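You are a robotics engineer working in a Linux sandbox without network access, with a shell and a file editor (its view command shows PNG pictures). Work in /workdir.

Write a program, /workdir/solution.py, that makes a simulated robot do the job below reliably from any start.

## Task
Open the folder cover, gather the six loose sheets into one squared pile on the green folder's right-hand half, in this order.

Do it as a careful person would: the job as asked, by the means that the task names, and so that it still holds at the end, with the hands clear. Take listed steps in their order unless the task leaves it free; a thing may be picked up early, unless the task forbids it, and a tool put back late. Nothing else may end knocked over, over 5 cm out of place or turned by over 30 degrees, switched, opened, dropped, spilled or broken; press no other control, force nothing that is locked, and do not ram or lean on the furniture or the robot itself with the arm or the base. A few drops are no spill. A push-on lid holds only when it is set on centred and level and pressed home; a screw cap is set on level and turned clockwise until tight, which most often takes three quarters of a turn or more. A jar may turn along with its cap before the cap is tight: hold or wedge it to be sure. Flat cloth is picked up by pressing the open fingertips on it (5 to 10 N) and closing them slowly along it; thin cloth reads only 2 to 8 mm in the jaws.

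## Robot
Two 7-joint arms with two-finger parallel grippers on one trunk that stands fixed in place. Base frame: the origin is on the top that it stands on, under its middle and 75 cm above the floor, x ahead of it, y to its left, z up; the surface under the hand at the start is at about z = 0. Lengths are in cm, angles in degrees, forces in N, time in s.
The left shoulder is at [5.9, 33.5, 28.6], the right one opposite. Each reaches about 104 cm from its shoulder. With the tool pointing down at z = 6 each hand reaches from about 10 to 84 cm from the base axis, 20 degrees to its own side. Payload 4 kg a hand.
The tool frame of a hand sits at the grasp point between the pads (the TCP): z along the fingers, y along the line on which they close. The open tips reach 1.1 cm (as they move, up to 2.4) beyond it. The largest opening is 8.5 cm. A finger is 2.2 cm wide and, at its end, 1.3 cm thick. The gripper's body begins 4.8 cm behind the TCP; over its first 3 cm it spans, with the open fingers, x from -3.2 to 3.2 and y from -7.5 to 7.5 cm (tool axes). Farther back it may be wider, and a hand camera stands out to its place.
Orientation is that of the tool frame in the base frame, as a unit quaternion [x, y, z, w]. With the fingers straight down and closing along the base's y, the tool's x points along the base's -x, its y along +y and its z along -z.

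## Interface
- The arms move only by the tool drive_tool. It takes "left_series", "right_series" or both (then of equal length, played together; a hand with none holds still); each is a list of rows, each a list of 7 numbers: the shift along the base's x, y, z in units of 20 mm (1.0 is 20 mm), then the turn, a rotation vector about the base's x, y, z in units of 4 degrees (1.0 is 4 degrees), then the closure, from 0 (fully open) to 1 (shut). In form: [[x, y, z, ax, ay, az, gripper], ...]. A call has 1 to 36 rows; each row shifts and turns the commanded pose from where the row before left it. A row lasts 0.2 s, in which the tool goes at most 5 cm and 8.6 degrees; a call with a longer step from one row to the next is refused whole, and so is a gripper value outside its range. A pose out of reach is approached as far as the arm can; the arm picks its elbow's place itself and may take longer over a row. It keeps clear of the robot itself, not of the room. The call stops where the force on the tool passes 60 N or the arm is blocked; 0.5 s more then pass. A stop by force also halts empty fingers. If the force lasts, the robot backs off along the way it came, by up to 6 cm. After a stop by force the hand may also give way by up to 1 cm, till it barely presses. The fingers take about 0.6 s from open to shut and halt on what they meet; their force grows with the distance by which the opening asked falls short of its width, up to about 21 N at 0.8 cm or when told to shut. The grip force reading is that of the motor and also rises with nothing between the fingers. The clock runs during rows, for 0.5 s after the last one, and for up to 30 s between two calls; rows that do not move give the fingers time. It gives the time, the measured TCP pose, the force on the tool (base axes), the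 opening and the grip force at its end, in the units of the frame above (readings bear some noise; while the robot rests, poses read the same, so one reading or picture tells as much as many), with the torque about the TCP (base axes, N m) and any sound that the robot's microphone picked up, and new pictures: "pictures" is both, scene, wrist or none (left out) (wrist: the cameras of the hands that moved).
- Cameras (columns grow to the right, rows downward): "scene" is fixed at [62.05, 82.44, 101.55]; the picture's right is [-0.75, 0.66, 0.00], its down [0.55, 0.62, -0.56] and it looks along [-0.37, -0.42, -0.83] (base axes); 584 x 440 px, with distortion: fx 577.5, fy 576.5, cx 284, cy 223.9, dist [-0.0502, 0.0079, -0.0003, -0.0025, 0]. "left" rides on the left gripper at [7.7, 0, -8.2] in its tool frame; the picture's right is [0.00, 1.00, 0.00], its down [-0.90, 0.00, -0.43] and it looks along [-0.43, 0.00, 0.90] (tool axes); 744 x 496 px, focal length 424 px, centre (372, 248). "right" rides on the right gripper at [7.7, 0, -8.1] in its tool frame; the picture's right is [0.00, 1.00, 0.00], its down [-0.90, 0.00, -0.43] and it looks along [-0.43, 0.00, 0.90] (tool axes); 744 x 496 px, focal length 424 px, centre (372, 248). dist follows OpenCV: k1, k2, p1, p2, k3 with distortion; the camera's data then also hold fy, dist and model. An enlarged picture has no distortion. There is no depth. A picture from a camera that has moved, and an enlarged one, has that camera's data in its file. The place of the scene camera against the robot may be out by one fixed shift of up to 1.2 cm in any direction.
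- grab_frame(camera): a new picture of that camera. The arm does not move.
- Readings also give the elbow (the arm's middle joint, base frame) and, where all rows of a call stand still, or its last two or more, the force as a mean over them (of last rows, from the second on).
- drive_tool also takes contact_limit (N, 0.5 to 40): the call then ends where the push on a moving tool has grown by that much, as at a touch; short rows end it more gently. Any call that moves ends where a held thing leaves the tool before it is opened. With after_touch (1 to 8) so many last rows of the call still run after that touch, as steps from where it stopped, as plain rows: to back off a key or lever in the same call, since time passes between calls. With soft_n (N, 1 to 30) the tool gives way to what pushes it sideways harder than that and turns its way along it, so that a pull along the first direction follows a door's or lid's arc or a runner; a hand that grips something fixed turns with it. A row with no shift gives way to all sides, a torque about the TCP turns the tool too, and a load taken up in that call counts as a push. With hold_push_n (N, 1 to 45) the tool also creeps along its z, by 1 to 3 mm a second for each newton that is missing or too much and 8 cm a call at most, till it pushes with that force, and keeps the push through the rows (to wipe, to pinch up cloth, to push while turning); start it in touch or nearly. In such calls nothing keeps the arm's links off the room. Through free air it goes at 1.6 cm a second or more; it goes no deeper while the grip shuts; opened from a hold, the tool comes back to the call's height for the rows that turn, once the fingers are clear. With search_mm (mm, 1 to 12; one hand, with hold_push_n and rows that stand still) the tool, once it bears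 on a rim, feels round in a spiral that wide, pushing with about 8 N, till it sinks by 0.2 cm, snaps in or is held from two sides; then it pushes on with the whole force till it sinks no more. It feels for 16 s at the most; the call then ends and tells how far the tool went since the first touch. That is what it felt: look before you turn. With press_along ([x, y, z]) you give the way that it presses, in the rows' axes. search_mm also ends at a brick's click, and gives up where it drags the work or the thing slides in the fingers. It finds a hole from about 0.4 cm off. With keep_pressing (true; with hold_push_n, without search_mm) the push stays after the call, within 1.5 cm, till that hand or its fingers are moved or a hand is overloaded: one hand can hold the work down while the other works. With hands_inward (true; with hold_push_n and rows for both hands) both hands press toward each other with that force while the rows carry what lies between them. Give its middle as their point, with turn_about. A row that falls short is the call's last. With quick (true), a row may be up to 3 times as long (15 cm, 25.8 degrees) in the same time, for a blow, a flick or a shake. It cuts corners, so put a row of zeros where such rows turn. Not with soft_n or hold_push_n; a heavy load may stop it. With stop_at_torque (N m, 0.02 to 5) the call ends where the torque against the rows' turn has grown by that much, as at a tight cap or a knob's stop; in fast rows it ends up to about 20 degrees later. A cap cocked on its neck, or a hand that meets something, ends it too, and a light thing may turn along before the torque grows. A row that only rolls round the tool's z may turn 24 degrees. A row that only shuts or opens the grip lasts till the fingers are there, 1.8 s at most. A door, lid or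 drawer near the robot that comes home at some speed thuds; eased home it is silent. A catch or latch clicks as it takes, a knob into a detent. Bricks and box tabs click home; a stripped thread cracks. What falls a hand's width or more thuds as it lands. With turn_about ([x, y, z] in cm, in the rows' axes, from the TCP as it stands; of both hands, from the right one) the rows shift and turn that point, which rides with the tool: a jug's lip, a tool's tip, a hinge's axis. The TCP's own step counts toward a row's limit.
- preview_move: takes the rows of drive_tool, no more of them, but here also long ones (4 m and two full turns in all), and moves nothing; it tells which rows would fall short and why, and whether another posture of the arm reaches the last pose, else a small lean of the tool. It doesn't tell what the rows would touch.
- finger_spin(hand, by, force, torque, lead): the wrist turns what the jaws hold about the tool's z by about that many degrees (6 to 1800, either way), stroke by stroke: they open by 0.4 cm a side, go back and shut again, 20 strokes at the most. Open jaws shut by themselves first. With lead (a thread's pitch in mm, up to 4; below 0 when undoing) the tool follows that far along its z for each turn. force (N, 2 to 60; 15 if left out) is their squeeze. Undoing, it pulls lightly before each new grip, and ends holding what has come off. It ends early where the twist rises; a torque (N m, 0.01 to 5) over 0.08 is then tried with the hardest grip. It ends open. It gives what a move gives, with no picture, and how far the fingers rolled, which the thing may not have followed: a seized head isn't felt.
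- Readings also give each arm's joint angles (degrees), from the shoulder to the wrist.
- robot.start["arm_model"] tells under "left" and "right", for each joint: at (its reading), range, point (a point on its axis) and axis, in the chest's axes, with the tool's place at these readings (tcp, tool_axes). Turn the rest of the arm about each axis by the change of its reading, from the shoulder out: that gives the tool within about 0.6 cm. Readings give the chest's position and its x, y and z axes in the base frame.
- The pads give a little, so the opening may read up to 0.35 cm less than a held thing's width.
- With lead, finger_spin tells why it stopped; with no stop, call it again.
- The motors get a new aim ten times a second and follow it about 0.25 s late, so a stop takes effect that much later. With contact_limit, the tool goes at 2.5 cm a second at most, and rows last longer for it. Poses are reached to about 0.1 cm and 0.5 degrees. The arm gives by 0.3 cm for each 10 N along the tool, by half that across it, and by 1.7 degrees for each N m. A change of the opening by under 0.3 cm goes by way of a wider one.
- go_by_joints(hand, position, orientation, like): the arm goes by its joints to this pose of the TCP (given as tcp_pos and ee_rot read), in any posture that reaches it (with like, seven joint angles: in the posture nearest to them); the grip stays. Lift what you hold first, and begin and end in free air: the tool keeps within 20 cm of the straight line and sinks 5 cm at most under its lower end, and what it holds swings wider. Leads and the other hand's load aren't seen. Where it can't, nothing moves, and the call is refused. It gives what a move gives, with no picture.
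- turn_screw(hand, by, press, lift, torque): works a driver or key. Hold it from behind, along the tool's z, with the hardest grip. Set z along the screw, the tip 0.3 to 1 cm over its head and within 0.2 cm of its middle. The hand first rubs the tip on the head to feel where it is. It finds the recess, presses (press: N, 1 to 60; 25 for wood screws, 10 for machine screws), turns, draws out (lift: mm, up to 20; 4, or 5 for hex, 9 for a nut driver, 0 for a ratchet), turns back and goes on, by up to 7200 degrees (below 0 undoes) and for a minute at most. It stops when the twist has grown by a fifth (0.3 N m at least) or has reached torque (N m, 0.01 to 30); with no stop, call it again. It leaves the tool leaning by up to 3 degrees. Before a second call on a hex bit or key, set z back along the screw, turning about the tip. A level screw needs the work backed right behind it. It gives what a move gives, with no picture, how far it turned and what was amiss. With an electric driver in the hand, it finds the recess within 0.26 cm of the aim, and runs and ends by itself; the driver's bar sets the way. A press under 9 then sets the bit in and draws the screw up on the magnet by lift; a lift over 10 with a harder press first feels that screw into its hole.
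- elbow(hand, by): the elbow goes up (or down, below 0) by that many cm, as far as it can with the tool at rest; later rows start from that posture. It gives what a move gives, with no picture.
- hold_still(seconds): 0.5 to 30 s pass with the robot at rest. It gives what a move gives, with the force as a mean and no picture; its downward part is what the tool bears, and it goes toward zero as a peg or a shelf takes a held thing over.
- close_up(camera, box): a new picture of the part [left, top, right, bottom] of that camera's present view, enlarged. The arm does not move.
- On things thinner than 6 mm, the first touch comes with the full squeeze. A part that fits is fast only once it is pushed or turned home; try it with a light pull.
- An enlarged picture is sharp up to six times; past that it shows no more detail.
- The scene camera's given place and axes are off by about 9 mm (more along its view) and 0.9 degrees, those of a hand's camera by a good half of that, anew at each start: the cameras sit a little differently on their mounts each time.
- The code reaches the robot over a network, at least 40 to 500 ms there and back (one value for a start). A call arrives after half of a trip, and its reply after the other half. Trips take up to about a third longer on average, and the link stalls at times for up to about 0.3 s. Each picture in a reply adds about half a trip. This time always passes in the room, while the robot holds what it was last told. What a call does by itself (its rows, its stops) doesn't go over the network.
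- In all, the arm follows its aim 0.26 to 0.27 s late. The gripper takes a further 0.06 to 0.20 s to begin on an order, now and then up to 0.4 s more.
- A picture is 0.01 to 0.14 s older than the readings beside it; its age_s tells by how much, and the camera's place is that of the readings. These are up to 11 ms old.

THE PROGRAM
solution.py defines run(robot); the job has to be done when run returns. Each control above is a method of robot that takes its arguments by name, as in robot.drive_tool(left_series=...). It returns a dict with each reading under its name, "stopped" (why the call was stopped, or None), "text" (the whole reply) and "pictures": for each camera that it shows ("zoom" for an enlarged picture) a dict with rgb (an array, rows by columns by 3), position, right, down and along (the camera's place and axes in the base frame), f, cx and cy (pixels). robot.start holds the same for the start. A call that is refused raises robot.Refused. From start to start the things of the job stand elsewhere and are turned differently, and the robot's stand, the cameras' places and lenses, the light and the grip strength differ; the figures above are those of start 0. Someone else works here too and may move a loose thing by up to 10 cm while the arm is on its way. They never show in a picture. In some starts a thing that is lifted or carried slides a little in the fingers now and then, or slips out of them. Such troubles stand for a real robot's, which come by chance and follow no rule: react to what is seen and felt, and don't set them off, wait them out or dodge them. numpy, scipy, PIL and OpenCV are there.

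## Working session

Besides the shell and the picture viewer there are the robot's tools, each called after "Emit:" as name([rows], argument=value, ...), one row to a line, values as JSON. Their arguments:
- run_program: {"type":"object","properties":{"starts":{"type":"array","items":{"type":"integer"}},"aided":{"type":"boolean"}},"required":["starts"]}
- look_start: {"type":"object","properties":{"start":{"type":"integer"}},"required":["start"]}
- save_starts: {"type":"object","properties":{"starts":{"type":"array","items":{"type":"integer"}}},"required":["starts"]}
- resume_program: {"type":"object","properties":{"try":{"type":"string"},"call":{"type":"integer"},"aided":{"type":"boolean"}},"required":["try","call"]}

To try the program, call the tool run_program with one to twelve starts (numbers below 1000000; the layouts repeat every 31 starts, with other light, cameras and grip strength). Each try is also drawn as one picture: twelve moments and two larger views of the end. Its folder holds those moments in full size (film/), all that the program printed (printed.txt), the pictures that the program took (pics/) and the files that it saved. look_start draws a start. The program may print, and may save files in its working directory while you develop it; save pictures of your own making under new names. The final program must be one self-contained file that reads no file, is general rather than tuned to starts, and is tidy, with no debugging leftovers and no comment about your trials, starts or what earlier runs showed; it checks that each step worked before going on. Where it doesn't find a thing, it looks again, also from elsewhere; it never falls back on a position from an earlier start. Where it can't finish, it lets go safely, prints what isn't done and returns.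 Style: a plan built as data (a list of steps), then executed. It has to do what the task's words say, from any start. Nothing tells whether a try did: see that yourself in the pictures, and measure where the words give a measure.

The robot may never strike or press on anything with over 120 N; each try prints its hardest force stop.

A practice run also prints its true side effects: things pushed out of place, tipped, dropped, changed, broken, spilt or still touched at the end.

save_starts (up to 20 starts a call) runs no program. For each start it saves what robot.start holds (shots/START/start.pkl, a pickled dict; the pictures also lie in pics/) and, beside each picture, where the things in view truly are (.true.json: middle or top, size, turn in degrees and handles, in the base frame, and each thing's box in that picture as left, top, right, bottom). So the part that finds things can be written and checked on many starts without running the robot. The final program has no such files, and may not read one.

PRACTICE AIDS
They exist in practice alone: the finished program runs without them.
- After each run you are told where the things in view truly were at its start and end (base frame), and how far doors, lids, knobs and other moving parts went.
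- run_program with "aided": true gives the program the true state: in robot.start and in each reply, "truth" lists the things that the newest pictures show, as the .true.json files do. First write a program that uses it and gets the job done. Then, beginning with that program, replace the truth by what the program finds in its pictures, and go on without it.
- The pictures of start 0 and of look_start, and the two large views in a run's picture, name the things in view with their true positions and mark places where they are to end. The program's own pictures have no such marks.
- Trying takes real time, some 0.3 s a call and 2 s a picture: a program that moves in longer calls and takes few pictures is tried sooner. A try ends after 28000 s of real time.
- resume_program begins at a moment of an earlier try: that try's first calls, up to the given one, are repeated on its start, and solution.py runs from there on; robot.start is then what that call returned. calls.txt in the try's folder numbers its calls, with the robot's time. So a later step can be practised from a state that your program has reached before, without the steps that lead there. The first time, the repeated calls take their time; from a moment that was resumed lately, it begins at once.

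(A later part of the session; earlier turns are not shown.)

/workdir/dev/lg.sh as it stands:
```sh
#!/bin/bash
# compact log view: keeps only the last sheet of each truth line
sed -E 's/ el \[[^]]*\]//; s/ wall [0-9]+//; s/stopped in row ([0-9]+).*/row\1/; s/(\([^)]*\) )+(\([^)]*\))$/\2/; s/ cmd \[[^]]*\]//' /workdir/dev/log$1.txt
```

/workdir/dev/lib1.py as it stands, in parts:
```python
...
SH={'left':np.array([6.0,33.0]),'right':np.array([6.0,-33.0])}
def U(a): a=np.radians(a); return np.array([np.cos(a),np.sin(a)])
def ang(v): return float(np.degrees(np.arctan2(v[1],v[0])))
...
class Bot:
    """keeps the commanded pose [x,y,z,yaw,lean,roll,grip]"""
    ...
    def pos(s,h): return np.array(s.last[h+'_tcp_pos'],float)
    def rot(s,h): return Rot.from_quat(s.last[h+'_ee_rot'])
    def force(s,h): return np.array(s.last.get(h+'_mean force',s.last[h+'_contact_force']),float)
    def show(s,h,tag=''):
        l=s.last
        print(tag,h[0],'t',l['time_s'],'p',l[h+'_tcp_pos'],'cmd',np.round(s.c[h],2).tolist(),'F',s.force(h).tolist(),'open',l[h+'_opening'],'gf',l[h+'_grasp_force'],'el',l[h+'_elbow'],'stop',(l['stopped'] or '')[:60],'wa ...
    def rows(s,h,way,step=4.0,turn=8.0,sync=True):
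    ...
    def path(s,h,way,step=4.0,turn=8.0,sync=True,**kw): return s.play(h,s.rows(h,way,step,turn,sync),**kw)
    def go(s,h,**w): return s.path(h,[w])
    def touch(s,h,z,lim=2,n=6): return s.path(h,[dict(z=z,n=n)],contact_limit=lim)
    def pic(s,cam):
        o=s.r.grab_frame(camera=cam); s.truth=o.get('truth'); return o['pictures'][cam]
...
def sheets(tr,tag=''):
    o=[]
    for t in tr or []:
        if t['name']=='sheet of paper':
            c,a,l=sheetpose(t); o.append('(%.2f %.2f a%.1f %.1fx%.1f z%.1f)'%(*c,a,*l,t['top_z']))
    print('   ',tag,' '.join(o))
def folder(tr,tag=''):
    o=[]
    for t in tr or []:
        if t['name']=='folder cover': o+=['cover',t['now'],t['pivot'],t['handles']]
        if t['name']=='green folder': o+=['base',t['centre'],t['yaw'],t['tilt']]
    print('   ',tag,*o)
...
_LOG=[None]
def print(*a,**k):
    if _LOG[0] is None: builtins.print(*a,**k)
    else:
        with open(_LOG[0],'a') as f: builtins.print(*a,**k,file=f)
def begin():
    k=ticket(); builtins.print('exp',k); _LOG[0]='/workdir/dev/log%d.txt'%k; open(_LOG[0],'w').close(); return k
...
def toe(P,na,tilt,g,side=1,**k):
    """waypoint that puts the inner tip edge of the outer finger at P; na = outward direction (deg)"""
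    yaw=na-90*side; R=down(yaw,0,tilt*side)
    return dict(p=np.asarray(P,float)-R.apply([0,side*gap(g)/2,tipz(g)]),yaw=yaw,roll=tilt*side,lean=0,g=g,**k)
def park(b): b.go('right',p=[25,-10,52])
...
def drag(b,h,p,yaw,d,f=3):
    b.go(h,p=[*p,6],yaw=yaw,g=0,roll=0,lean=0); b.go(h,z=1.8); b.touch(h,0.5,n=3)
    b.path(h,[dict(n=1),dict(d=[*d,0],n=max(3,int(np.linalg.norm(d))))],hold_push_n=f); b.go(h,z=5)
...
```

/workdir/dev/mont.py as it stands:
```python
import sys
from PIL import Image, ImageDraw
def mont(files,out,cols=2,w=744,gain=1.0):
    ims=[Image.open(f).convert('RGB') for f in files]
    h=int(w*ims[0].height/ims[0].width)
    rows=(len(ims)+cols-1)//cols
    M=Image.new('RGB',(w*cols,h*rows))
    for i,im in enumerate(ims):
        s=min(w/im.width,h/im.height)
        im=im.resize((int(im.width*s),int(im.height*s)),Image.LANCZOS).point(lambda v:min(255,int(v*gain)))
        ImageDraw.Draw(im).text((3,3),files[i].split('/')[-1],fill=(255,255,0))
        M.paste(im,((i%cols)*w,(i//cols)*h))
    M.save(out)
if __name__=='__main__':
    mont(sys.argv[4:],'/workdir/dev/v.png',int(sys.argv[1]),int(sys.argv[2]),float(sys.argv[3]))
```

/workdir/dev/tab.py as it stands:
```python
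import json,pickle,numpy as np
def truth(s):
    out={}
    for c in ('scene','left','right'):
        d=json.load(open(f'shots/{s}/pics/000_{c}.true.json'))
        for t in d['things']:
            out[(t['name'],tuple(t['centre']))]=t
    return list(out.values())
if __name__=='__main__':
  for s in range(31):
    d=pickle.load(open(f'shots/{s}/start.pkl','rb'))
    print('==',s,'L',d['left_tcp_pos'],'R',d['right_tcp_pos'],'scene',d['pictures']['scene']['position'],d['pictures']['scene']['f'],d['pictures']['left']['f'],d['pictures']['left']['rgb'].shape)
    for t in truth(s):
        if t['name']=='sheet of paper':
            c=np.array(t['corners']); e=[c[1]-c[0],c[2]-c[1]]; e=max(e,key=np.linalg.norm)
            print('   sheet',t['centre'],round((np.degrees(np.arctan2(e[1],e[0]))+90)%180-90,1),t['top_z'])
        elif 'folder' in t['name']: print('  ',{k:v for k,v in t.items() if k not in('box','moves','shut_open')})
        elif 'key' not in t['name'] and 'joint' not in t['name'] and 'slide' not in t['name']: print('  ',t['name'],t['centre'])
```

Emit:
run_program(starts=[0,31,62,93], aided=true)

```text
start 0: the program ran to its end; ended at 76 s after 41 calls; force stops 0; side effects: none; picture: runs/009_start0/film.png
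truly, at the start (base frame, cm): folder cover middle [22.9, 60.3, 0.4], turned to -0.3 degrees (shut 0.0, open 180.0); sheet of paper middle [42.8, 31.5, 0.0]; sheet of paper middle [46.6, 16.7, 0.0]; sheet of paper middle [47.9, -4.7, 0.0]; sheet of paper middle [48.2, 5.4, 0.1]; sheet of paper middle [38.0, 23.5, 0.1]; sheet of paper middle [37.9, 2.8, 0.1]; green folder middle [22.3, 60.6, 0.3], turned 154.0 degrees; right monitor screen middle [42.0, -24.8, 25.2], turned to 1.6 degrees (shut 0.0, open 12.0); right monitor dimmer key middle [24.7, -21.9, 11.8], slid to -0.0 (shut 0.0, open 0.2); right monitor brighter key middle [22.5, -21.8, 11.7], slid to -0.0 (shut 0.0, open 0.2); right monitor power key middle [19.9, -21.7, 11.6], slid to -0.0 (shut 0.0, open 0.2); left monitor screen middle [63.6, 65.4, 25.3], turned to 0.0 degrees (shut 0.0, open 12.0)
truly, at the end (base frame, cm): folder cover middle [22.9, 60.3, 0.4], turned to -0.3 degrees (shut 0.0, open 180.0); sheet of paper middle [42.8, 31.5, 0.0]; sheet of paper middle [46.6, 16.7, 0.0]; sheet of paper middle [47.9, -4.7, 0.0]; sheet of paper middle [48.2, 5.4, 0.1]; sheet of paper middle [38.0, 23.5, 0.1]; sheet of paper middle [37.9, 2.8, 0.1]; green folder middle [22.3, 60.6, 0.3], turned 154.0 degrees; left monitor power key middle [62.6, 42.7, 12.5], slid to -0.0 (shut 0.0, open 0.2); left monitor brighter key middle [62.4, 45.3, 12.5], slid to -0.0 (shut 0.0, open 0.2); left monitor dimmer key middle [62.3, 47.5, 12.5], slid to -0.0 (shut 0.0, open 0.2); right alt key middle [70.1, 29.0, 4.1], slid to -0.0 (shut 0.0, open 0.3); left key middle [70.1, 19.3, 4.1], slid to -0.0 (shut 0.0, open 0.3); sym key middle [70.1, 26.6, 4.1], slid to -0.0 (shut 0.0, open 0.3); right ctrl key middle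 [70.1, 21.9, 4.1], slid to -0.0 (shut 0.0, open 0.3); down key middle [70.1, 17.4, 4.1], slid to -0.0 (shut 0.0, open 0.3)
truly, parts that move: folder cover turns from 0 (shut) to 180 (open) degrees: -0.3 at the start, -0.3 to -0.3 on the way, -0.3 at the end; right monitor screen turns from 0 (shut) to 12 (open) degrees: 1.6 at the start, 1.6 to 1.6 on the way, 1.6 at the end; right monitor dimmer key slides from 0 (shut) to 2 (open) mm: -0 at the start, -0 to -0 on the way, -0 at the end; right monitor brighter key slides from 0 (shut) to 2 (open) mm: -0 at the start, -0 to -0 on the way, -0 at the end; right monitor power key slides from 0 (shut) to 2 (open) mm: -0 at the start, -0 to -0 on the way, -0 at the end; left monitor screen turns from 0 (shut) to 12 (open) degrees: 0 at the start, 0 to 0 on the way, 0 at the end; left monitor dimmer key slides from 0 (shut) to 2 (open) mm: -0 at the start, -0 to -0 on the way, -0 at the end; left monitor brighter key slides from 0 (shut) to 2 (open) mm: -0 at the start, -0 to -0 on the way, -0 at the end
exp 0

start 31: the program ran to its end; ended at 11 s after 6 calls; force stops 0; side effects: none; picture: runs/009_start31/film.png
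truly, at the start (base frame, cm): folder cover middle [22.9, 60.3, 0.4], turned to -0.3 degrees (shut 0.0, open 180.0); sheet of paper middle [42.8, 31.5, 0.0]; sheet of paper middle [46.6, 16.7, 0.0]; sheet of paper middle [47.9, -4.7, 0.0]; sheet of paper middle [48.2, 5.4, 0.1]; sheet of paper middle [38.0, 23.5, 0.1]; sheet of paper middle [37.9, 2.8, 0.1]; green folder middle [22.3, 60.6, 0.3], turned 154.0 degrees; right monitor screen middle [42.0, -24.8, 25.2], turned to 1.6 degrees (shut 0.0, open 12.0); right monitor dimmer key middle [24.7, -21.9, 11.8], slid to -0.0 (shut 0.0, open 0.2); right monitor brighter key middle [22.5, -21.8, 11.7], slid to -0.0 (shut 0.0, open 0.2); right monitor power key middle [19.9, -21.7, 11.6], slid to -0.0 (shut 0.0, open 0.2)
truly, at the end (base frame, cm): folder cover middle [26.6, 64.1, 0.4], turned to -0.3 degrees (shut 0.0, open 180.0); sheet of paper middle [42.8, 31.5, 0.0]; sheet of paper middle [46.6, 16.7, 0.0]; sheet of paper middle [47.9, -4.7, 0.0]; sheet of paper middle [48.2, 5.4, 0.1]; sheet of paper middle [38.0, 23.5, 0.1]; sheet of paper middle [37.9, 2.8, 0.1]; green folder middle [26.1, 64.4, 0.3], turned 143.0 degrees; right monitor screen middle [42.0, -24.8, 25.2], turned to 1.6 degrees (shut 0.0, open 12.0); left monitor screen middle [63.5, 65.4, 25.3], turned to 0.0 degrees (shut 0.0, open 12.0); left monitor tilt joint middle [66.5, 65.6, 26.2], turned to 1.7 degrees (shut -5.0, open 22.0); left monitor brighter key middle [62.4, 45.3, 12.5], slid to -0.0 (shut 0.0, open 0.2); right monitor dimmer key middle [24.7, -21.9, 11.8], slid to -0.0 (shut 0.0, open 0.2); left monitor height slide middle [69.2, 66.2, 26.3], slid to 4.82 (shut 0.0, open 10.0); right monitor brighter key middle [22.5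, -21.8, 11.7], slid to -0.0 (shut 0.0, open 0.2); left monitor power key middle [62.6, 42.7, 12.5], slid to -0.0 (shut 0.0, open 0.2)
truly, parts that move: folder cover turns from 0 (shut) to 180 (open) degrees: -0.3 at the start, -0.3 to -0.3 on the way, -0.3 at the end; right monitor screen turns from 0 (shut) to 12 (open) degrees: 1.6 at the start, 1.6 to 1.6 on the way, 1.6 at the end; right monitor dimmer key slides from 0 (shut) to 2 (open) mm: -0 at the start, -0 to -0 on the way, -0 at the end; right monitor brighter key slides from 0 (shut) to 2 (open) mm: -0 at the start, -0 to -0 on the way, -0 at the end; right monitor power key slides from 0 (shut) to 2 (open) mm: -0 at the start, -0 to -0 on the way, -0 at the end; left monitor dimmer key slides from 0 (shut) to 2 (open) mm: -0 at the start, -0 to -0 on the way, -0 at the end; left monitor brighter key slides from 0 (shut) to 2 (open) mm: -0 at the start, -0 to -0 on the way, -0 at the end; left mouse right button slides from 0 (shut) to 1 (open) mm: -0 at the start, -0 to -0 on the way, -0 at the end
exp 2

start 62: the program crashed; ended at 65 s after 41 calls; force stops 0; side effects: pen pot pencil2 was pushed out of place; pen pot pen6 was pushed out of place; pen pot pen1 was pushed out of place; monitor r was pushed out of place; carton was pushed out of place; pen pot pen3 was pushed out of place; picture: runs/009_start62/film.png
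truly, at the start (base frame, cm): folder cover middle [22.9, 60.3, 0.4], turned to -0.3 degrees (shut 0.0, open 180.0); sheet of paper middle [42.8, 31.5, 0.0]; sheet of paper middle [46.6, 16.7, 0.0]; sheet of paper middle [47.9, -4.7, 0.0]; sheet of paper middle [48.2, 5.4, 0.1]; sheet of paper middle [38.0, 23.5, 0.1]; sheet of paper middle [37.9, 2.8, 0.1]; green folder middle [22.3, 60.6, 0.3], turned 154.0 degrees; right monitor screen middle [42.0, -24.8, 25.2], turned to 1.6 degrees (shut 0.0, open 12.0); right monitor dimmer key middle [24.7, -21.9, 11.8], slid to -0.0 (shut 0.0, open 0.2); right monitor brighter key middle [22.5, -21.8, 11.7], slid to -0.0 (shut 0.0, open 0.2)
truly, at the end (base frame, cm): folder cover middle [22.9, 60.3, 0.4], turned to -0.3 degrees (shut 0.0, open 180.0); sheet of paper middle [39.9, -5.2, 0.0]; sheet of paper middle [42.7, -7.6, 0.1]; sheet of paper middle [44.4, -10.5, 0.1]; sheet of paper middle [44.9, -5.7, 0.1]; sheet of paper middle [33.6, -5.0, 0.1]; sheet of paper middle [34.9, -10.0, 0.2]; green folder middle [22.3, 60.6, 0.3], turned 154.0 degrees; paper clip middle [45.4, -30.8, 1.2], turned -170.0 degrees; right mouse cord middle [38.2, -33.9, 1.3]; right computer mouse middle [53.3, -34.8, 2.7], turned 179.0 degrees; right monitor middle [44.4, -34.2, 17.3], turned -180.0 degrees; right monitor dimmer key middle [28.5, -31.9, 6.8], slid to -0.0 (shut 0.0, open 0.2); right monitor brighter key middle [26.4, -32.0, 6.4], slid to -0.0 (shut 0.0, open 0.2); right monitor screen middle [43.3, -32.3, 23.2], turned to 11.9 degrees (shut 0.0, open 12.0); right monitor power key middle [23.8, -32.1, 5.9], slid to -0.0 (shut 0.0, open 0.2)
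truly, parts that move: folder cover turns from 0 (shut) to 180 (open) degrees: -0.3 at the start, -0.3 to -0.3 on the way, -0.3 at the end; right monitor screen turns from 0 (shut) to 12 (open) degrees: 1.6 at the start, 1.6 to 1.6 on the way, 1.6 at the end; right monitor dimmer key slides from 0 (shut) to 2 (open) mm: -0 at the start, -0 to -0 on the way, -0 at the end; right monitor brighter key slides from 0 (shut) to 2 (open) mm: -0 at the start, -0 to -0 on the way, -0 at the end; left monitor power key slides from 0 (shut) to 2 (open) mm: -0 at the start, -0 to -0 on the way, -0 at the end; left monitor brighter key slides from 0 (shut) to 2 (open) mm: -0 at the start, -0 to -0 on the way, -0 at the end; left monitor dimmer key slides from 0 (shut) to 2 (open) mm: -0 at the start, -0 to -0 on the way, -0 at the end; left key slides from 0 (shut) to 3 (open) mm: -0 at the start, -0 to -0 on the way, -0 at the end
exp 3
Traceback (most recent call last):
  File "solution.py", line 39, in run
    [geom,cover,movefolder,sweep][k](b,robot)
    ~~~~~~~~~~~~~~~~~~~~~~~~~~~~~~~~^^^^^^^^^
  File "solution.py", line 33, in sweep
    fence(b,h,[x,C[:,:,1].min()-1.5],-90,C[:,:,1].mean(1).max()-10.5-C[:,:,1].min()+0.5,yawflip=True); b.pic('scene'); sheets(b.truth)
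    ~~~~~^^^^^^^^^^^^^^^^^^^^^^^^^^^^^^^^^^^^^^^^^^^^^^^^^^^^^^^^^^^^^^^^^^^^^^^^^^^^^^^^^^^^^^^^^^^^
  File "<string>", line 114, in fence
  File "<string>", line 105, in _p3
  File "<string>", line 96, in _p2
  File "<string>", line 50, in path
  File "<string>", line 46, in play
Refused: row 1 steps farther than a row can; nothing moved

start 93: the program ran to its end; ended at 17 s after 14 calls; force stops 0; side effects: none; picture: runs/009_start93/film.png
truly, at the start (base frame, cm): folder cover middle [22.9, 60.3, 0.4], turned to -0.3 degrees (shut 0.0, open 180.0); sheet of paper middle [42.8, 31.5, 0.0]; sheet of paper middle [46.6, 16.7, 0.0]; sheet of paper middle [47.9, -4.7, 0.0]; sheet of paper middle [48.2, 5.4, 0.1]; sheet of paper middle [38.0, 23.5, 0.1]; sheet of paper middle [37.9, 2.8, 0.1]; green folder middle [22.3, 60.6, 0.3], turned 154.0 degrees; right monitor screen middle [42.0, -24.8, 25.2], turned to 1.6 degrees (shut 0.0, open 12.0); right monitor dimmer key middle [24.7, -21.9, 11.8], slid to -0.0 (shut 0.0, open 0.2); right monitor brighter key middle [22.5, -21.8, 11.7], slid to -0.0 (shut 0.0, open 0.2); right monitor power key middle [19.9, -21.7, 11.6], slid to -0.0 (shut 0.0, open 0.2)
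truly, at the end (base frame, cm): folder cover middle [23.1, 60.3, 0.4], turned to -0.3 degrees (shut 0.0, open 180.0); sheet of paper middle [42.8, 31.5, 0.0]; sheet of paper middle [46.6, 16.7, 0.0]; sheet of paper middle [47.9, -4.7, 0.0]; sheet of paper middle [48.2, 5.4, 0.1]; sheet of paper middle [38.0, 23.5, 0.1]; sheet of paper middle [37.9, 2.8, 0.1]; green folder middle [22.5, 60.5, 0.3], turned 154.0 degrees; right monitor screen middle [42.0, -24.8, 25.2], turned to 1.6 degrees (shut 0.0, open 12.0); right monitor dimmer key middle [24.7, -21.9, 11.8], slid to -0.0 (shut 0.0, open 0.2); right monitor brighter key middle [22.5, -21.8, 11.7], slid to -0.0 (shut 0.0, open 0.2); right monitor power key middle [19.9, -21.7, 11.6], slid to -0.0 (shut 0.0, open 0.2)
truly, parts that move: folder cover turns from 0 (shut) to 180 (open) degrees: -0.3 at the start, -0.3 to -0.3 on the way, -0.3 at the end; right monitor screen turns from 0 (shut) to 12 (open) degrees: 1.6 at the start, 1.6 to 1.6 on the way, 1.6 at the end; right monitor dimmer key slides from 0 (shut) to 2 (open) mm: -0 at the start, -0 to -0 on the way, -0 at the end; right monitor brighter key slides from 0 (shut) to 2 (open) mm: -0 at the start, -0 to -0 on the way, -0 at the end; right monitor power key slides from 0 (shut) to 2 (open) mm: -0 at the start, -0 to -0 on the way, -0 at the end; folder cover turns from 0 (shut) to 180 (open) degrees: -0.3 at the start, -0.3 to -0.3 on the way, -0.3 at the end
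exp 1
```

```bash
cd /workdir; for k in 0 1 2; do echo "--$k"; dev/lg.sh $k; done; echo; cut -c1-420 dev/log3.txt; python3 dev/mont.py 3 500 1.4 $(ls runs/009_start0/pics/*zoom.png) $(ls runs/009_start93/pics/*left.png | sed -n 2p) $(ls runs/009_start62/pics/*scene.png | tail -n +2)
```

```text
--0
tilt 0 toe z 0.12 [ 0.06 -0.14  0.19] 8.53 [29.21, 58.1, 53.24]
tilt 5 toe z 0.16 [0.06 0.16 0.64] 8.53 [27.05, 58.63, 54.77]
tilt 10 toe z 0.30 [0.08 0.35 1.69] 8.53 [25.27, 58.78, 55.51]
tilt 20 toe z 0.41 [ 0.27  0.23 -0.04] 8.53 [21.73, 59.83, 57.28]
tilt 30 toe z 0.51 [ 0.34 -0.28  1.13] 8.53 [19.61, 60.52, 57.36]
tilt 45 toe z 0.74 [ 0.04 -0.27  0.56] 8.53 [15.65, 64.93, 55.07]
tilt 60 toe z 0.89 [-0.58 -0.56  1.4 ] 8.53 [10.69, 69.7, 47.84]
tilt 70 toe z 1.76 [-0.45 -0.29  0.1 ] 8.53 [7.26, 72.46, 42.77]
--1
touch l t 5.8 p [14.23, 64.76, 2.07] F [-0.1, -0.4, -0.4] open 8.53 gf 0.0 stop row5
[10.72055435 66.29029095  0.16543791]
 l t 9.9 p [16.51, 63.48, 3.14] F [0.3, -0.7, 0.2] open 8.53 gf 0.0 stop 
     cover -0.3 [33.5, 55.1, 0.3] [[11.9, 65.8, 0.4]] base [22.5, 60.5, 0.3] 154.0 0
[12.96055435 65.22029095  1.22543791]
 l t 11.6 p [16.87, 63.28, 4.57] F [-0.2, 0.6, -0.4] open 8.53 gf 0.1 stop 
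     cover -0.3 [33.5, 55.1, 0.3] [[11.9, 65.8, 0.4]] base [22.5, 60.5, 0.3] 154.0 0
 l t 13.3 p [16.88, 63.16, 5.8] F [-0.2, 0.3, 0.4] open 8.53 gf 0.0 stop 
     cover -0.3 [33.5, 55.1, 0.3] [[11.9, 65.8, 0.4]] base [22.5, 60.5, 0.3] 154.0 0
 l t 15.1 p [17.0, 62.92, 7.22] F [-0.1, 1.1, -0.5] open 8.53 gf 0.1 stop 
     cover -0.3 [33.5, 55.1, 0.3] [[11.9, 65.8, 0.4]] base [22.5, 60.5, 0.3] 154.0 0
 l t 16.8 p [17.19, 62.86, 8.37] F [0.7, -0.2, 0.4] open 8.53 gf 0.0 stop 
     cover -0.3 [33.5, 55.1, 0.3] [[11.9, 65.8, 0.4]] base [22.5, 60.5, 0.3] 154.0 0
--2
 l t 8.9 p [28.27, 66.7, 1.6] F [-1.3, -2.1, 5.6] open 8.6 gf 1.1 stop 
     cover -0.3 [35.9, 57.0, 0.3] [[16.7, 71.6, 0.4]] base [26.1, 64.4, 0.3] 143.0 0

     (42.65 33.55 a10.1 21.0x29.7 z0.1) (46.60 19.50 a12.6 21.0x29.7 z0.1) (48.00 0.23 a-6.9 21.0x29.7 z0.1) (48.25 9.35 a3.3 21.0x29.7 z0.1) (37.90 26.15 a2.7 20.9x29.6 z0.2) (38.00 6.62 a3.4 21.0x29.7 z0.2)
fence l t 25.1 p [43.89, 1.12, 1.09] cmd [43.89, 1.12, 1.09, -270.0, 0.0, 0.0, 0.0] F [-0.6, -0.2, 3.1] open 8.5 gf 0.7 el [40.26, 25.27, 51.65] stop  wall 5358
     (42.43 34.22 a12.9 21.0x29.7 z0.1) (45.60 24.18 a12.7 21.0x29.7 z0.1) (46.65 12.80 a0.0 21.0x29.7 z0.1) (47.20 17.70 a7.3 21.0x29.7 z0.2) (36.65 31.55 a4.3 21.0x29.7 z0.3) (37.15 14.05 a7.9 21.0x29.7 z0.2)
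fence l t 36.7 p [44.2, 25.15, 1.25] cmd [44.2, 25.15, 1.25, -270.0, 0.0, 0.0, 0.0] F [-0.2, 0.0, 3.2] open 8.5 gf 0.1 el [35.76, 43.11, 56.46] stop  wall 5399
     (42.35 14.18 a12.8 21.0x29.6 z0.1) (45.40 6.15 a12.4 21.0x29.7 z0.1) (46.40 -5.20 a-0.4 21.0x29.7 z0.1) (46.98 -0.27 a7.1 21.0x29.7 z0.2) (36.33 12.78 a2.6 21.0x29.7 z0.2) (36.90 -3.90 a7.7 21.0x29.7 z0.3)
SHORT left 0.4 3.6 [ 42.5  -17.43   4.97] [  42.4  -17.8    5.  -270.     0.     0.     0. ] []
SHORT left 1.5 2.4 [ 43.33 -17.33   2.72] [  42.4  -17.8    1.7 -270.     0.     0.     0. ] []
fence l t 47.7 p [43.33, 2.93, 1.27] cmd [43.33, 2.93, 1.27, -270.0, 0.0, 0.0, 0.0] F [0.7, -0.2, 0.1] open 8.5 gf 0.0 el [39.24, 25.34, 53.48] stop  wall 5422
     (42.35 14.30 a12.7 21.0x29.6 z0.1) (45.40 6.35 a12.4 21.0x29.7 z0.1) (46.40 -5.05 a-0.2 21.0x29.7 z0.1) (47.00 -0.10 a7.2 21.1x29.6 z0.2) (36.33 12.97 a2.6 21.0x29.7 z0.2) (36.93 -3.65 a7.9 21.0x29.7 z0.3)
fence l t 58.7 p [42.46, 6.57, 1.08] cmd [42.46, 6.57, 1.08, -270.0, 0.0, 0.0, 0.0] F [0.6, 2.0, 2.8] open 8.5 gf 0.2 el [38.64, 27.92, 54.65] stop  wall 5460
     (39.85 -5.20 a0.0 21.0x29.7 z0.1) (42.73 -7.60 a12.7 21.0x29.7 z0.1) (44.40 -10.45 a0.2 21.0x29.7 z0.2) (44.90 -5.72 a8.2 21.0x29.7 z0.2) (33.65 -5.00 a-3.5 21.0x29.7 z0.3) (34.90 -9.95 a8.3 21.0x29.7 z0.4)
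SHORT left 1.2 4.3 [ 40.92 -23.2    4.95] [  40.1  -24.     5.  -270.     0.     0.     0. ] []
```

View /workdir/dev/v.png

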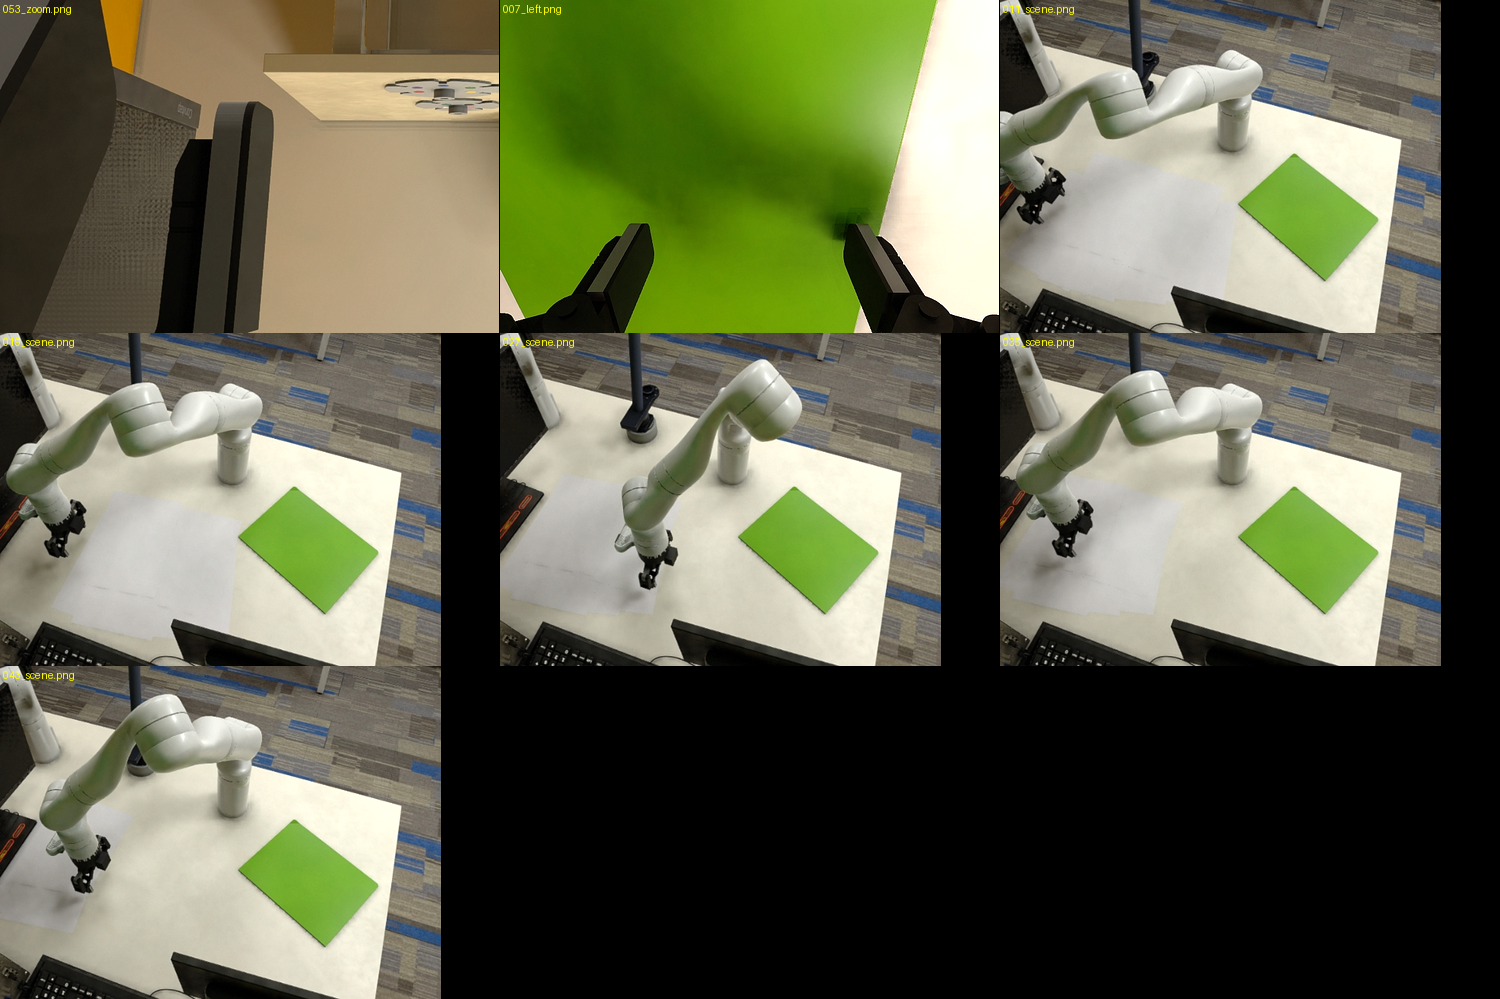

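```bash
cd /workdir && cat > dev/plan.py <<'E'
import sys; sys.path.insert(0,'dev')
from tab import *
import cv2
S=2.6; W,H=int(150*S),int(95*S)
def px(P): P=np.asarray(P)[...,:2]; return np.stack([(100-P[...,1])*S,(80-P[...,0])*S],-1).round().astype(np.int32)
M=np.full((H*7,W*5,3),255,np.uint8)
for s in range(31):
    im=np.full((H,W,3),235,np.uint8); T=truth(s)
    c=[t for t in T if t['name']=='sheet of paper'][0]['centre']; off=np.array(c[:2])-[42.8,31.5]
    for t in T:
        if t['name']=='sheet of paper': cv2.polylines(im,[px(t['corners'])],True,(120,120,120),1)
        if t['name']=='folder cover':
            p=np.array(t['pivot'][:2]); a=np.array(t['axis'][:2]); n=np.array(t['handles'][0][:2])-p
            cv2.polylines(im,[px([p+15.4*a,p-15.4*a,p-15.4*a+n,p+15.4*a+n])],True,(0,150,0),2)
            cv2.polylines(im,[px([p+15.4*a,p-15.4*a,p-15.4*a-n,p+15.4*a-n])],True,(0,0,230),1)
            cv2.circle(im,tuple(px(p-15.4*a+n).tolist()),3,(0,0,0),-1)
    for b in ([6,33],[6,-33],[6,0]): cv2.circle(im,tuple(px(b).tolist()),int(4.6*S),(200,0,0),1)
    cv2.line(im,tuple(px(off+[15.9,-22.3]).tolist()),tuple(px(off+[68.2,-25.4]).tolist()),(0,0,0),2)
    cv2.line(im,tuple(px(off+[61.2,90]).tolist()),tuple(px(off+[64,40.7]).tolist()),(0,0,0),2)
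    cv2.polylines(im,[px(off+np.array([[-9,-70],[-9,85],[75,85]]))],False,(150,100,50),1)
    cv2.putText(im,str(s),(5,18),0,0.6,(0,0,0),2); cv2.rectangle(im,(0,0),(W-1,H-1),(0,0,0),1)
    M[s//5*H:(s//5+1)*H,s%5*W:(s%5+1)*W]=im
cv2.imwrite('dev/v.png',M)
# top view of two starts
def top(p,S=5):
    ys,xs=np.meshgrid(np.arange(110,-60,-1/S),np.arange(90,-25,-1/S))
    P=np.stack([xs,ys,0*xs],-1)-p['position']; z=P@p['along']; x=P@p['right']/z; y=P@p['down']/z
    if 'dist' in p:
        k1,k2,p1,p2,k3=p['dist']; r=x*x+y*y; g=1+k1*r+k2*r*r+k3*r**3; x,y=x*g+2*p1*x*y+p2*(r+2*x*x),y*g+p1*(r+2*y*y)+2*p2*x*y
    return cv2.remap(p['rgb'],(p['cx']+p['f']*x).astype('f4'),(p['cy']+p.get('fy',p['f'])*y).astype('f4'),1)
o=[]
for s in (4,5):
    d=pickle.load(open(f'shots/{s}/start.pkl','rb')); t=top(d['pictures']['scene'])[...,::-1].copy()
    t=cv2.convertScaleAbs(t,alpha=1.4)
    for y in range(-50,110,10): cv2.putText(t,str(y),((110-y)*5-8,570),0,0.4,(0,255,255),1); t[::4,(110-y)*5]=(0,255,255)
    for x in range(-20,90,10): cv2.putText(t,str(x),(0,(90-x)*5),0,0.4,(0,255,255),1); t[(90-x)*5,::4]=(0,255,255)
    o.append(t)
cv2.imwrite('dev/v2.png',np.hstack(o))
E
python3 dev/plan.py
```

```text
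(no output)
```

View /workdir/dev/v.png

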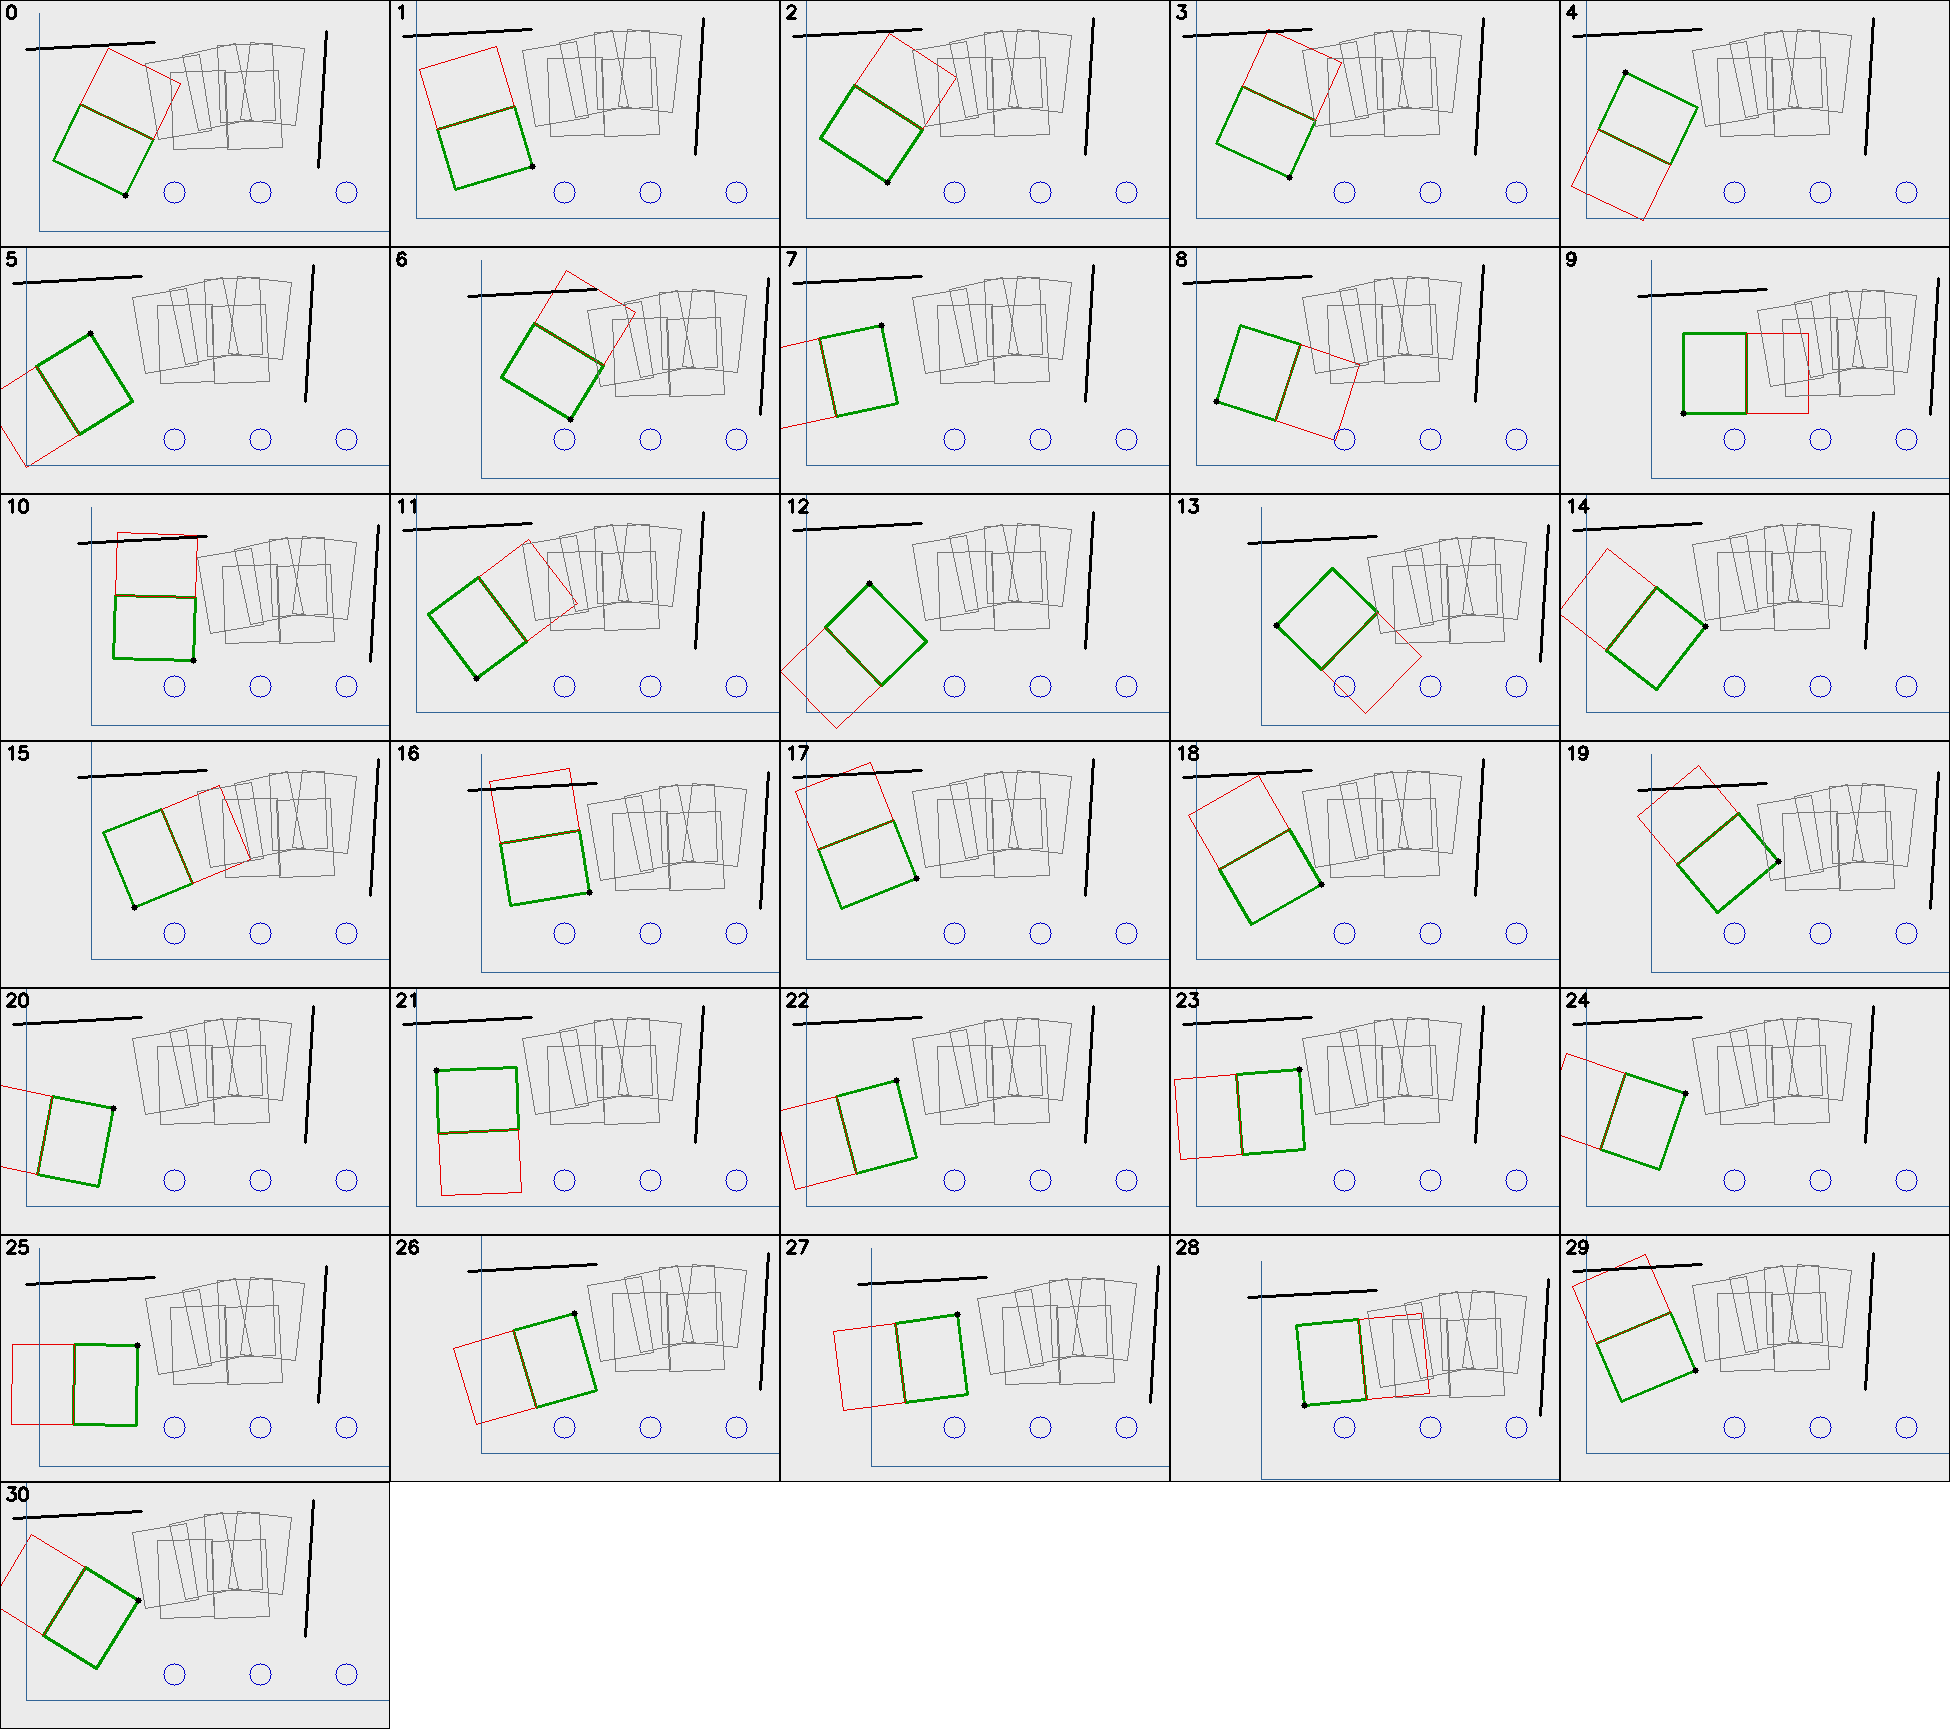

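View /workdir/dev/v2.png

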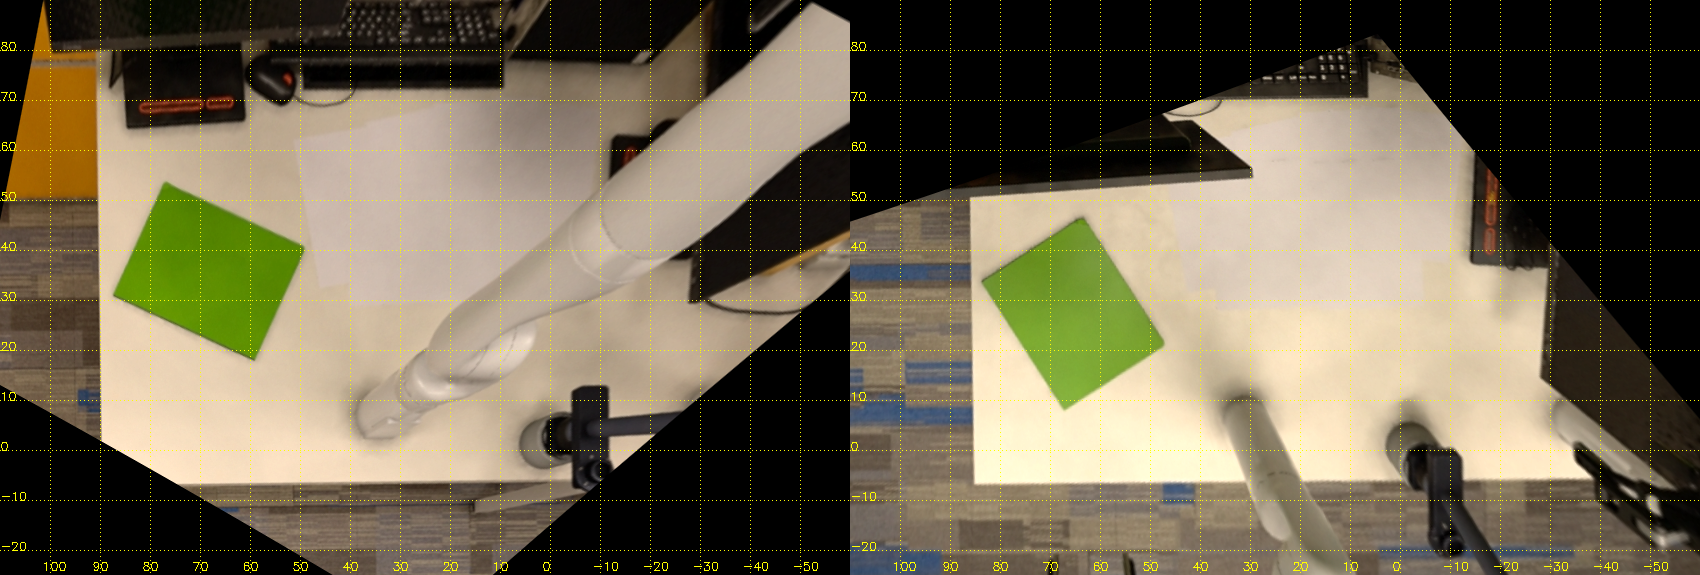

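```bash
cd /workdir && cat >> dev/lib1.py <<'E'
def both(b,wl,wr,**kw):
    d=getattr(b,'dirty',{})
    L=b.rows('left',wl,sync=d.get('left',False)); R=b.rows('right',wr,sync=d.get('right',False))
    while len(L)<len(R): L.append([0]*6+[L[-1][6]])
    while len(R)<len(L): R.append([0]*6+[R[-1][6]])
    for i in range(0,len(L),36):
        b.last=b.r.drive_tool(left_series=L[i:i+36],right_series=R[i:i+36],**kw)
        if b.last['stopped']: break
    b.dirty={h:bool(b.last['stopped']) or 'hold_push_n' in kw for h in SH}
    for h in SH:
        if b.dirty[h]: b.c[h][:3]=b.pos(h)
def T(tr,name): return [t for t in tr if t['name']==name][0]
def cover_of(tr):
    c=T(tr,'folder cover'); p=np.array(c['pivot'][:2]); a=np.array(c['axis'][:2]); a/=np.linalg.norm(a); f=T(tr,'green folder'); n=U(f['yaw'])
    return p,np.array([n[1],-n[0]]),n,c['now']
E
cat > solution.py <<'E'
exec(open('/workdir/dev/lib1.py').read())
def cover(b,robot,trials):
    h='left'; park(b)
    for (tilt,dz,slope,along) in trials:
        b.pic('scene'); p,a,n,now=cover_of(b.truth); E=p+n*24.25+a*along; na=ang(n)
        b.path(h,[toe([*(E+n*1.0),6],na,tilt,0)]); b.path(h,[toe([*(E+n*1.0),1],na,tilt,0)]); b.touch(h,b.c[h][2]-1.5,lim=1.5)
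        b.go(h,d=[0,0,dz]); P0=b.pos(h)+b.rot(h).apply([0,8.53/2,1.05])
        b.path(h,[dict(d=[*(-n*1.3),0],n=8),dict(d=[*(-n*slope*1.0),1.0],n=8),dict(d=[*(-n*slope*0.5),1.0],n=6)]); b.pic(h); print(tilt,dz,slope,'toe',P0.round(2),b.force(h)); folder(b.truth)
        b.go(h,d=[*(n*2),3])
def movefolder(b,robot):
    h='left'
    b.go(h,p=[22.3,60.6,8],yaw=-60); b.go(h,z=2.2); b.touch(h,0.5)
    b.path(h,[dict(n=1),dict(d=[12,4,0],n=10),dict(n=3)],hold_push_n=5); b.show(h); b.go(h,z=10); b.pic(h); folder(b.truth)
    for k in range(3):
        p,a,n,now=cover_of(b.truth); E=p-n*2.5+a*13
        b.go(h,p=[*E,5],yaw=ang(n),g=1); b.go(h,z=3); b.touch(h,2); b.go(h,d=[0,0,0.1]); b.path(h,[dict(d=[*(n*8),0],n=8)]); b.go(h,z=10); b.pic(h); folder(b.truth)
    # height of the ear
    p,a,n,now=cover_of(b.truth)
    for off in (6,1.2):
        E=p+n*(24.2-off)-a*(15.4-off)
        b.go(h,p=[*E,5],yaw=ang(n)+45,g=1); b.go(h,z=3.8); b.touch(h,2,lim=1,n=12); b.show(h,'ear %s'%off); b.go(h,z=6)
def squeeze(b,robot):
    L,R='left','right'; sh=lambda t:(b.pic('scene'),sheets(b.truth,t))
    b.go(L,p=[35,35,30],yaw=-90)
    b.go(R,p=[42,-20,25],yaw=-90); drag(b,R,[46,-31],-97,[-1,3.5]); sh('dragged')
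    both(b,[dict(p=[42,25,5],yaw=-90)],[dict(p=[43,-34.2,5],yaw=-90)])
    b.go(L,z=1.7); b.touch(L,0.5,n=3); b.go(R,z=1.7); b.touch(R,0.5,n=3)
    for dl,dr in ((-6,6),(-5,5),(-4,4),(-2.9,2.9)):
        both(b,[dict(n=1),dict(d=[0,dl,0],n=10)],[dict(n=1),dict(d=[0,dr,0],n=10)],hold_push_n=3); b.show(L); b.show(R); sh('squeezed')
    both(b,[dict(d=[0,1,0.5]),dict(z=20)],[dict(d=[0,-1,0.5]),dict(z=20)]); sh('end'); b.pic(L)
def run(robot):
    b=Bot(robot); x=T(b.truth,'green folder')['centre'][0]
    if abs(x-32.6)<0.1: _LOG[0]='/workdir/dev/log9.txt'; open(_LOG[0],'w'); return squeeze(b,robot)
    k=begin()
    if k==0: movefolder(b,robot)
    if k==1: cover(b,robot,[(10,0.03,1,0),(10,0.12,1,0),(18,0.03,1,0),(18,0.03,0.4,0)])
    if k==2: cover(b,robot,[(25,0.03,1,0),(2,0.2,1,0),(35,0.1,0.7,-14.3),(25,0.3,0.7,-14.3)])
E
echo -n 0 > dev/counter
```

```text
(no output)
```

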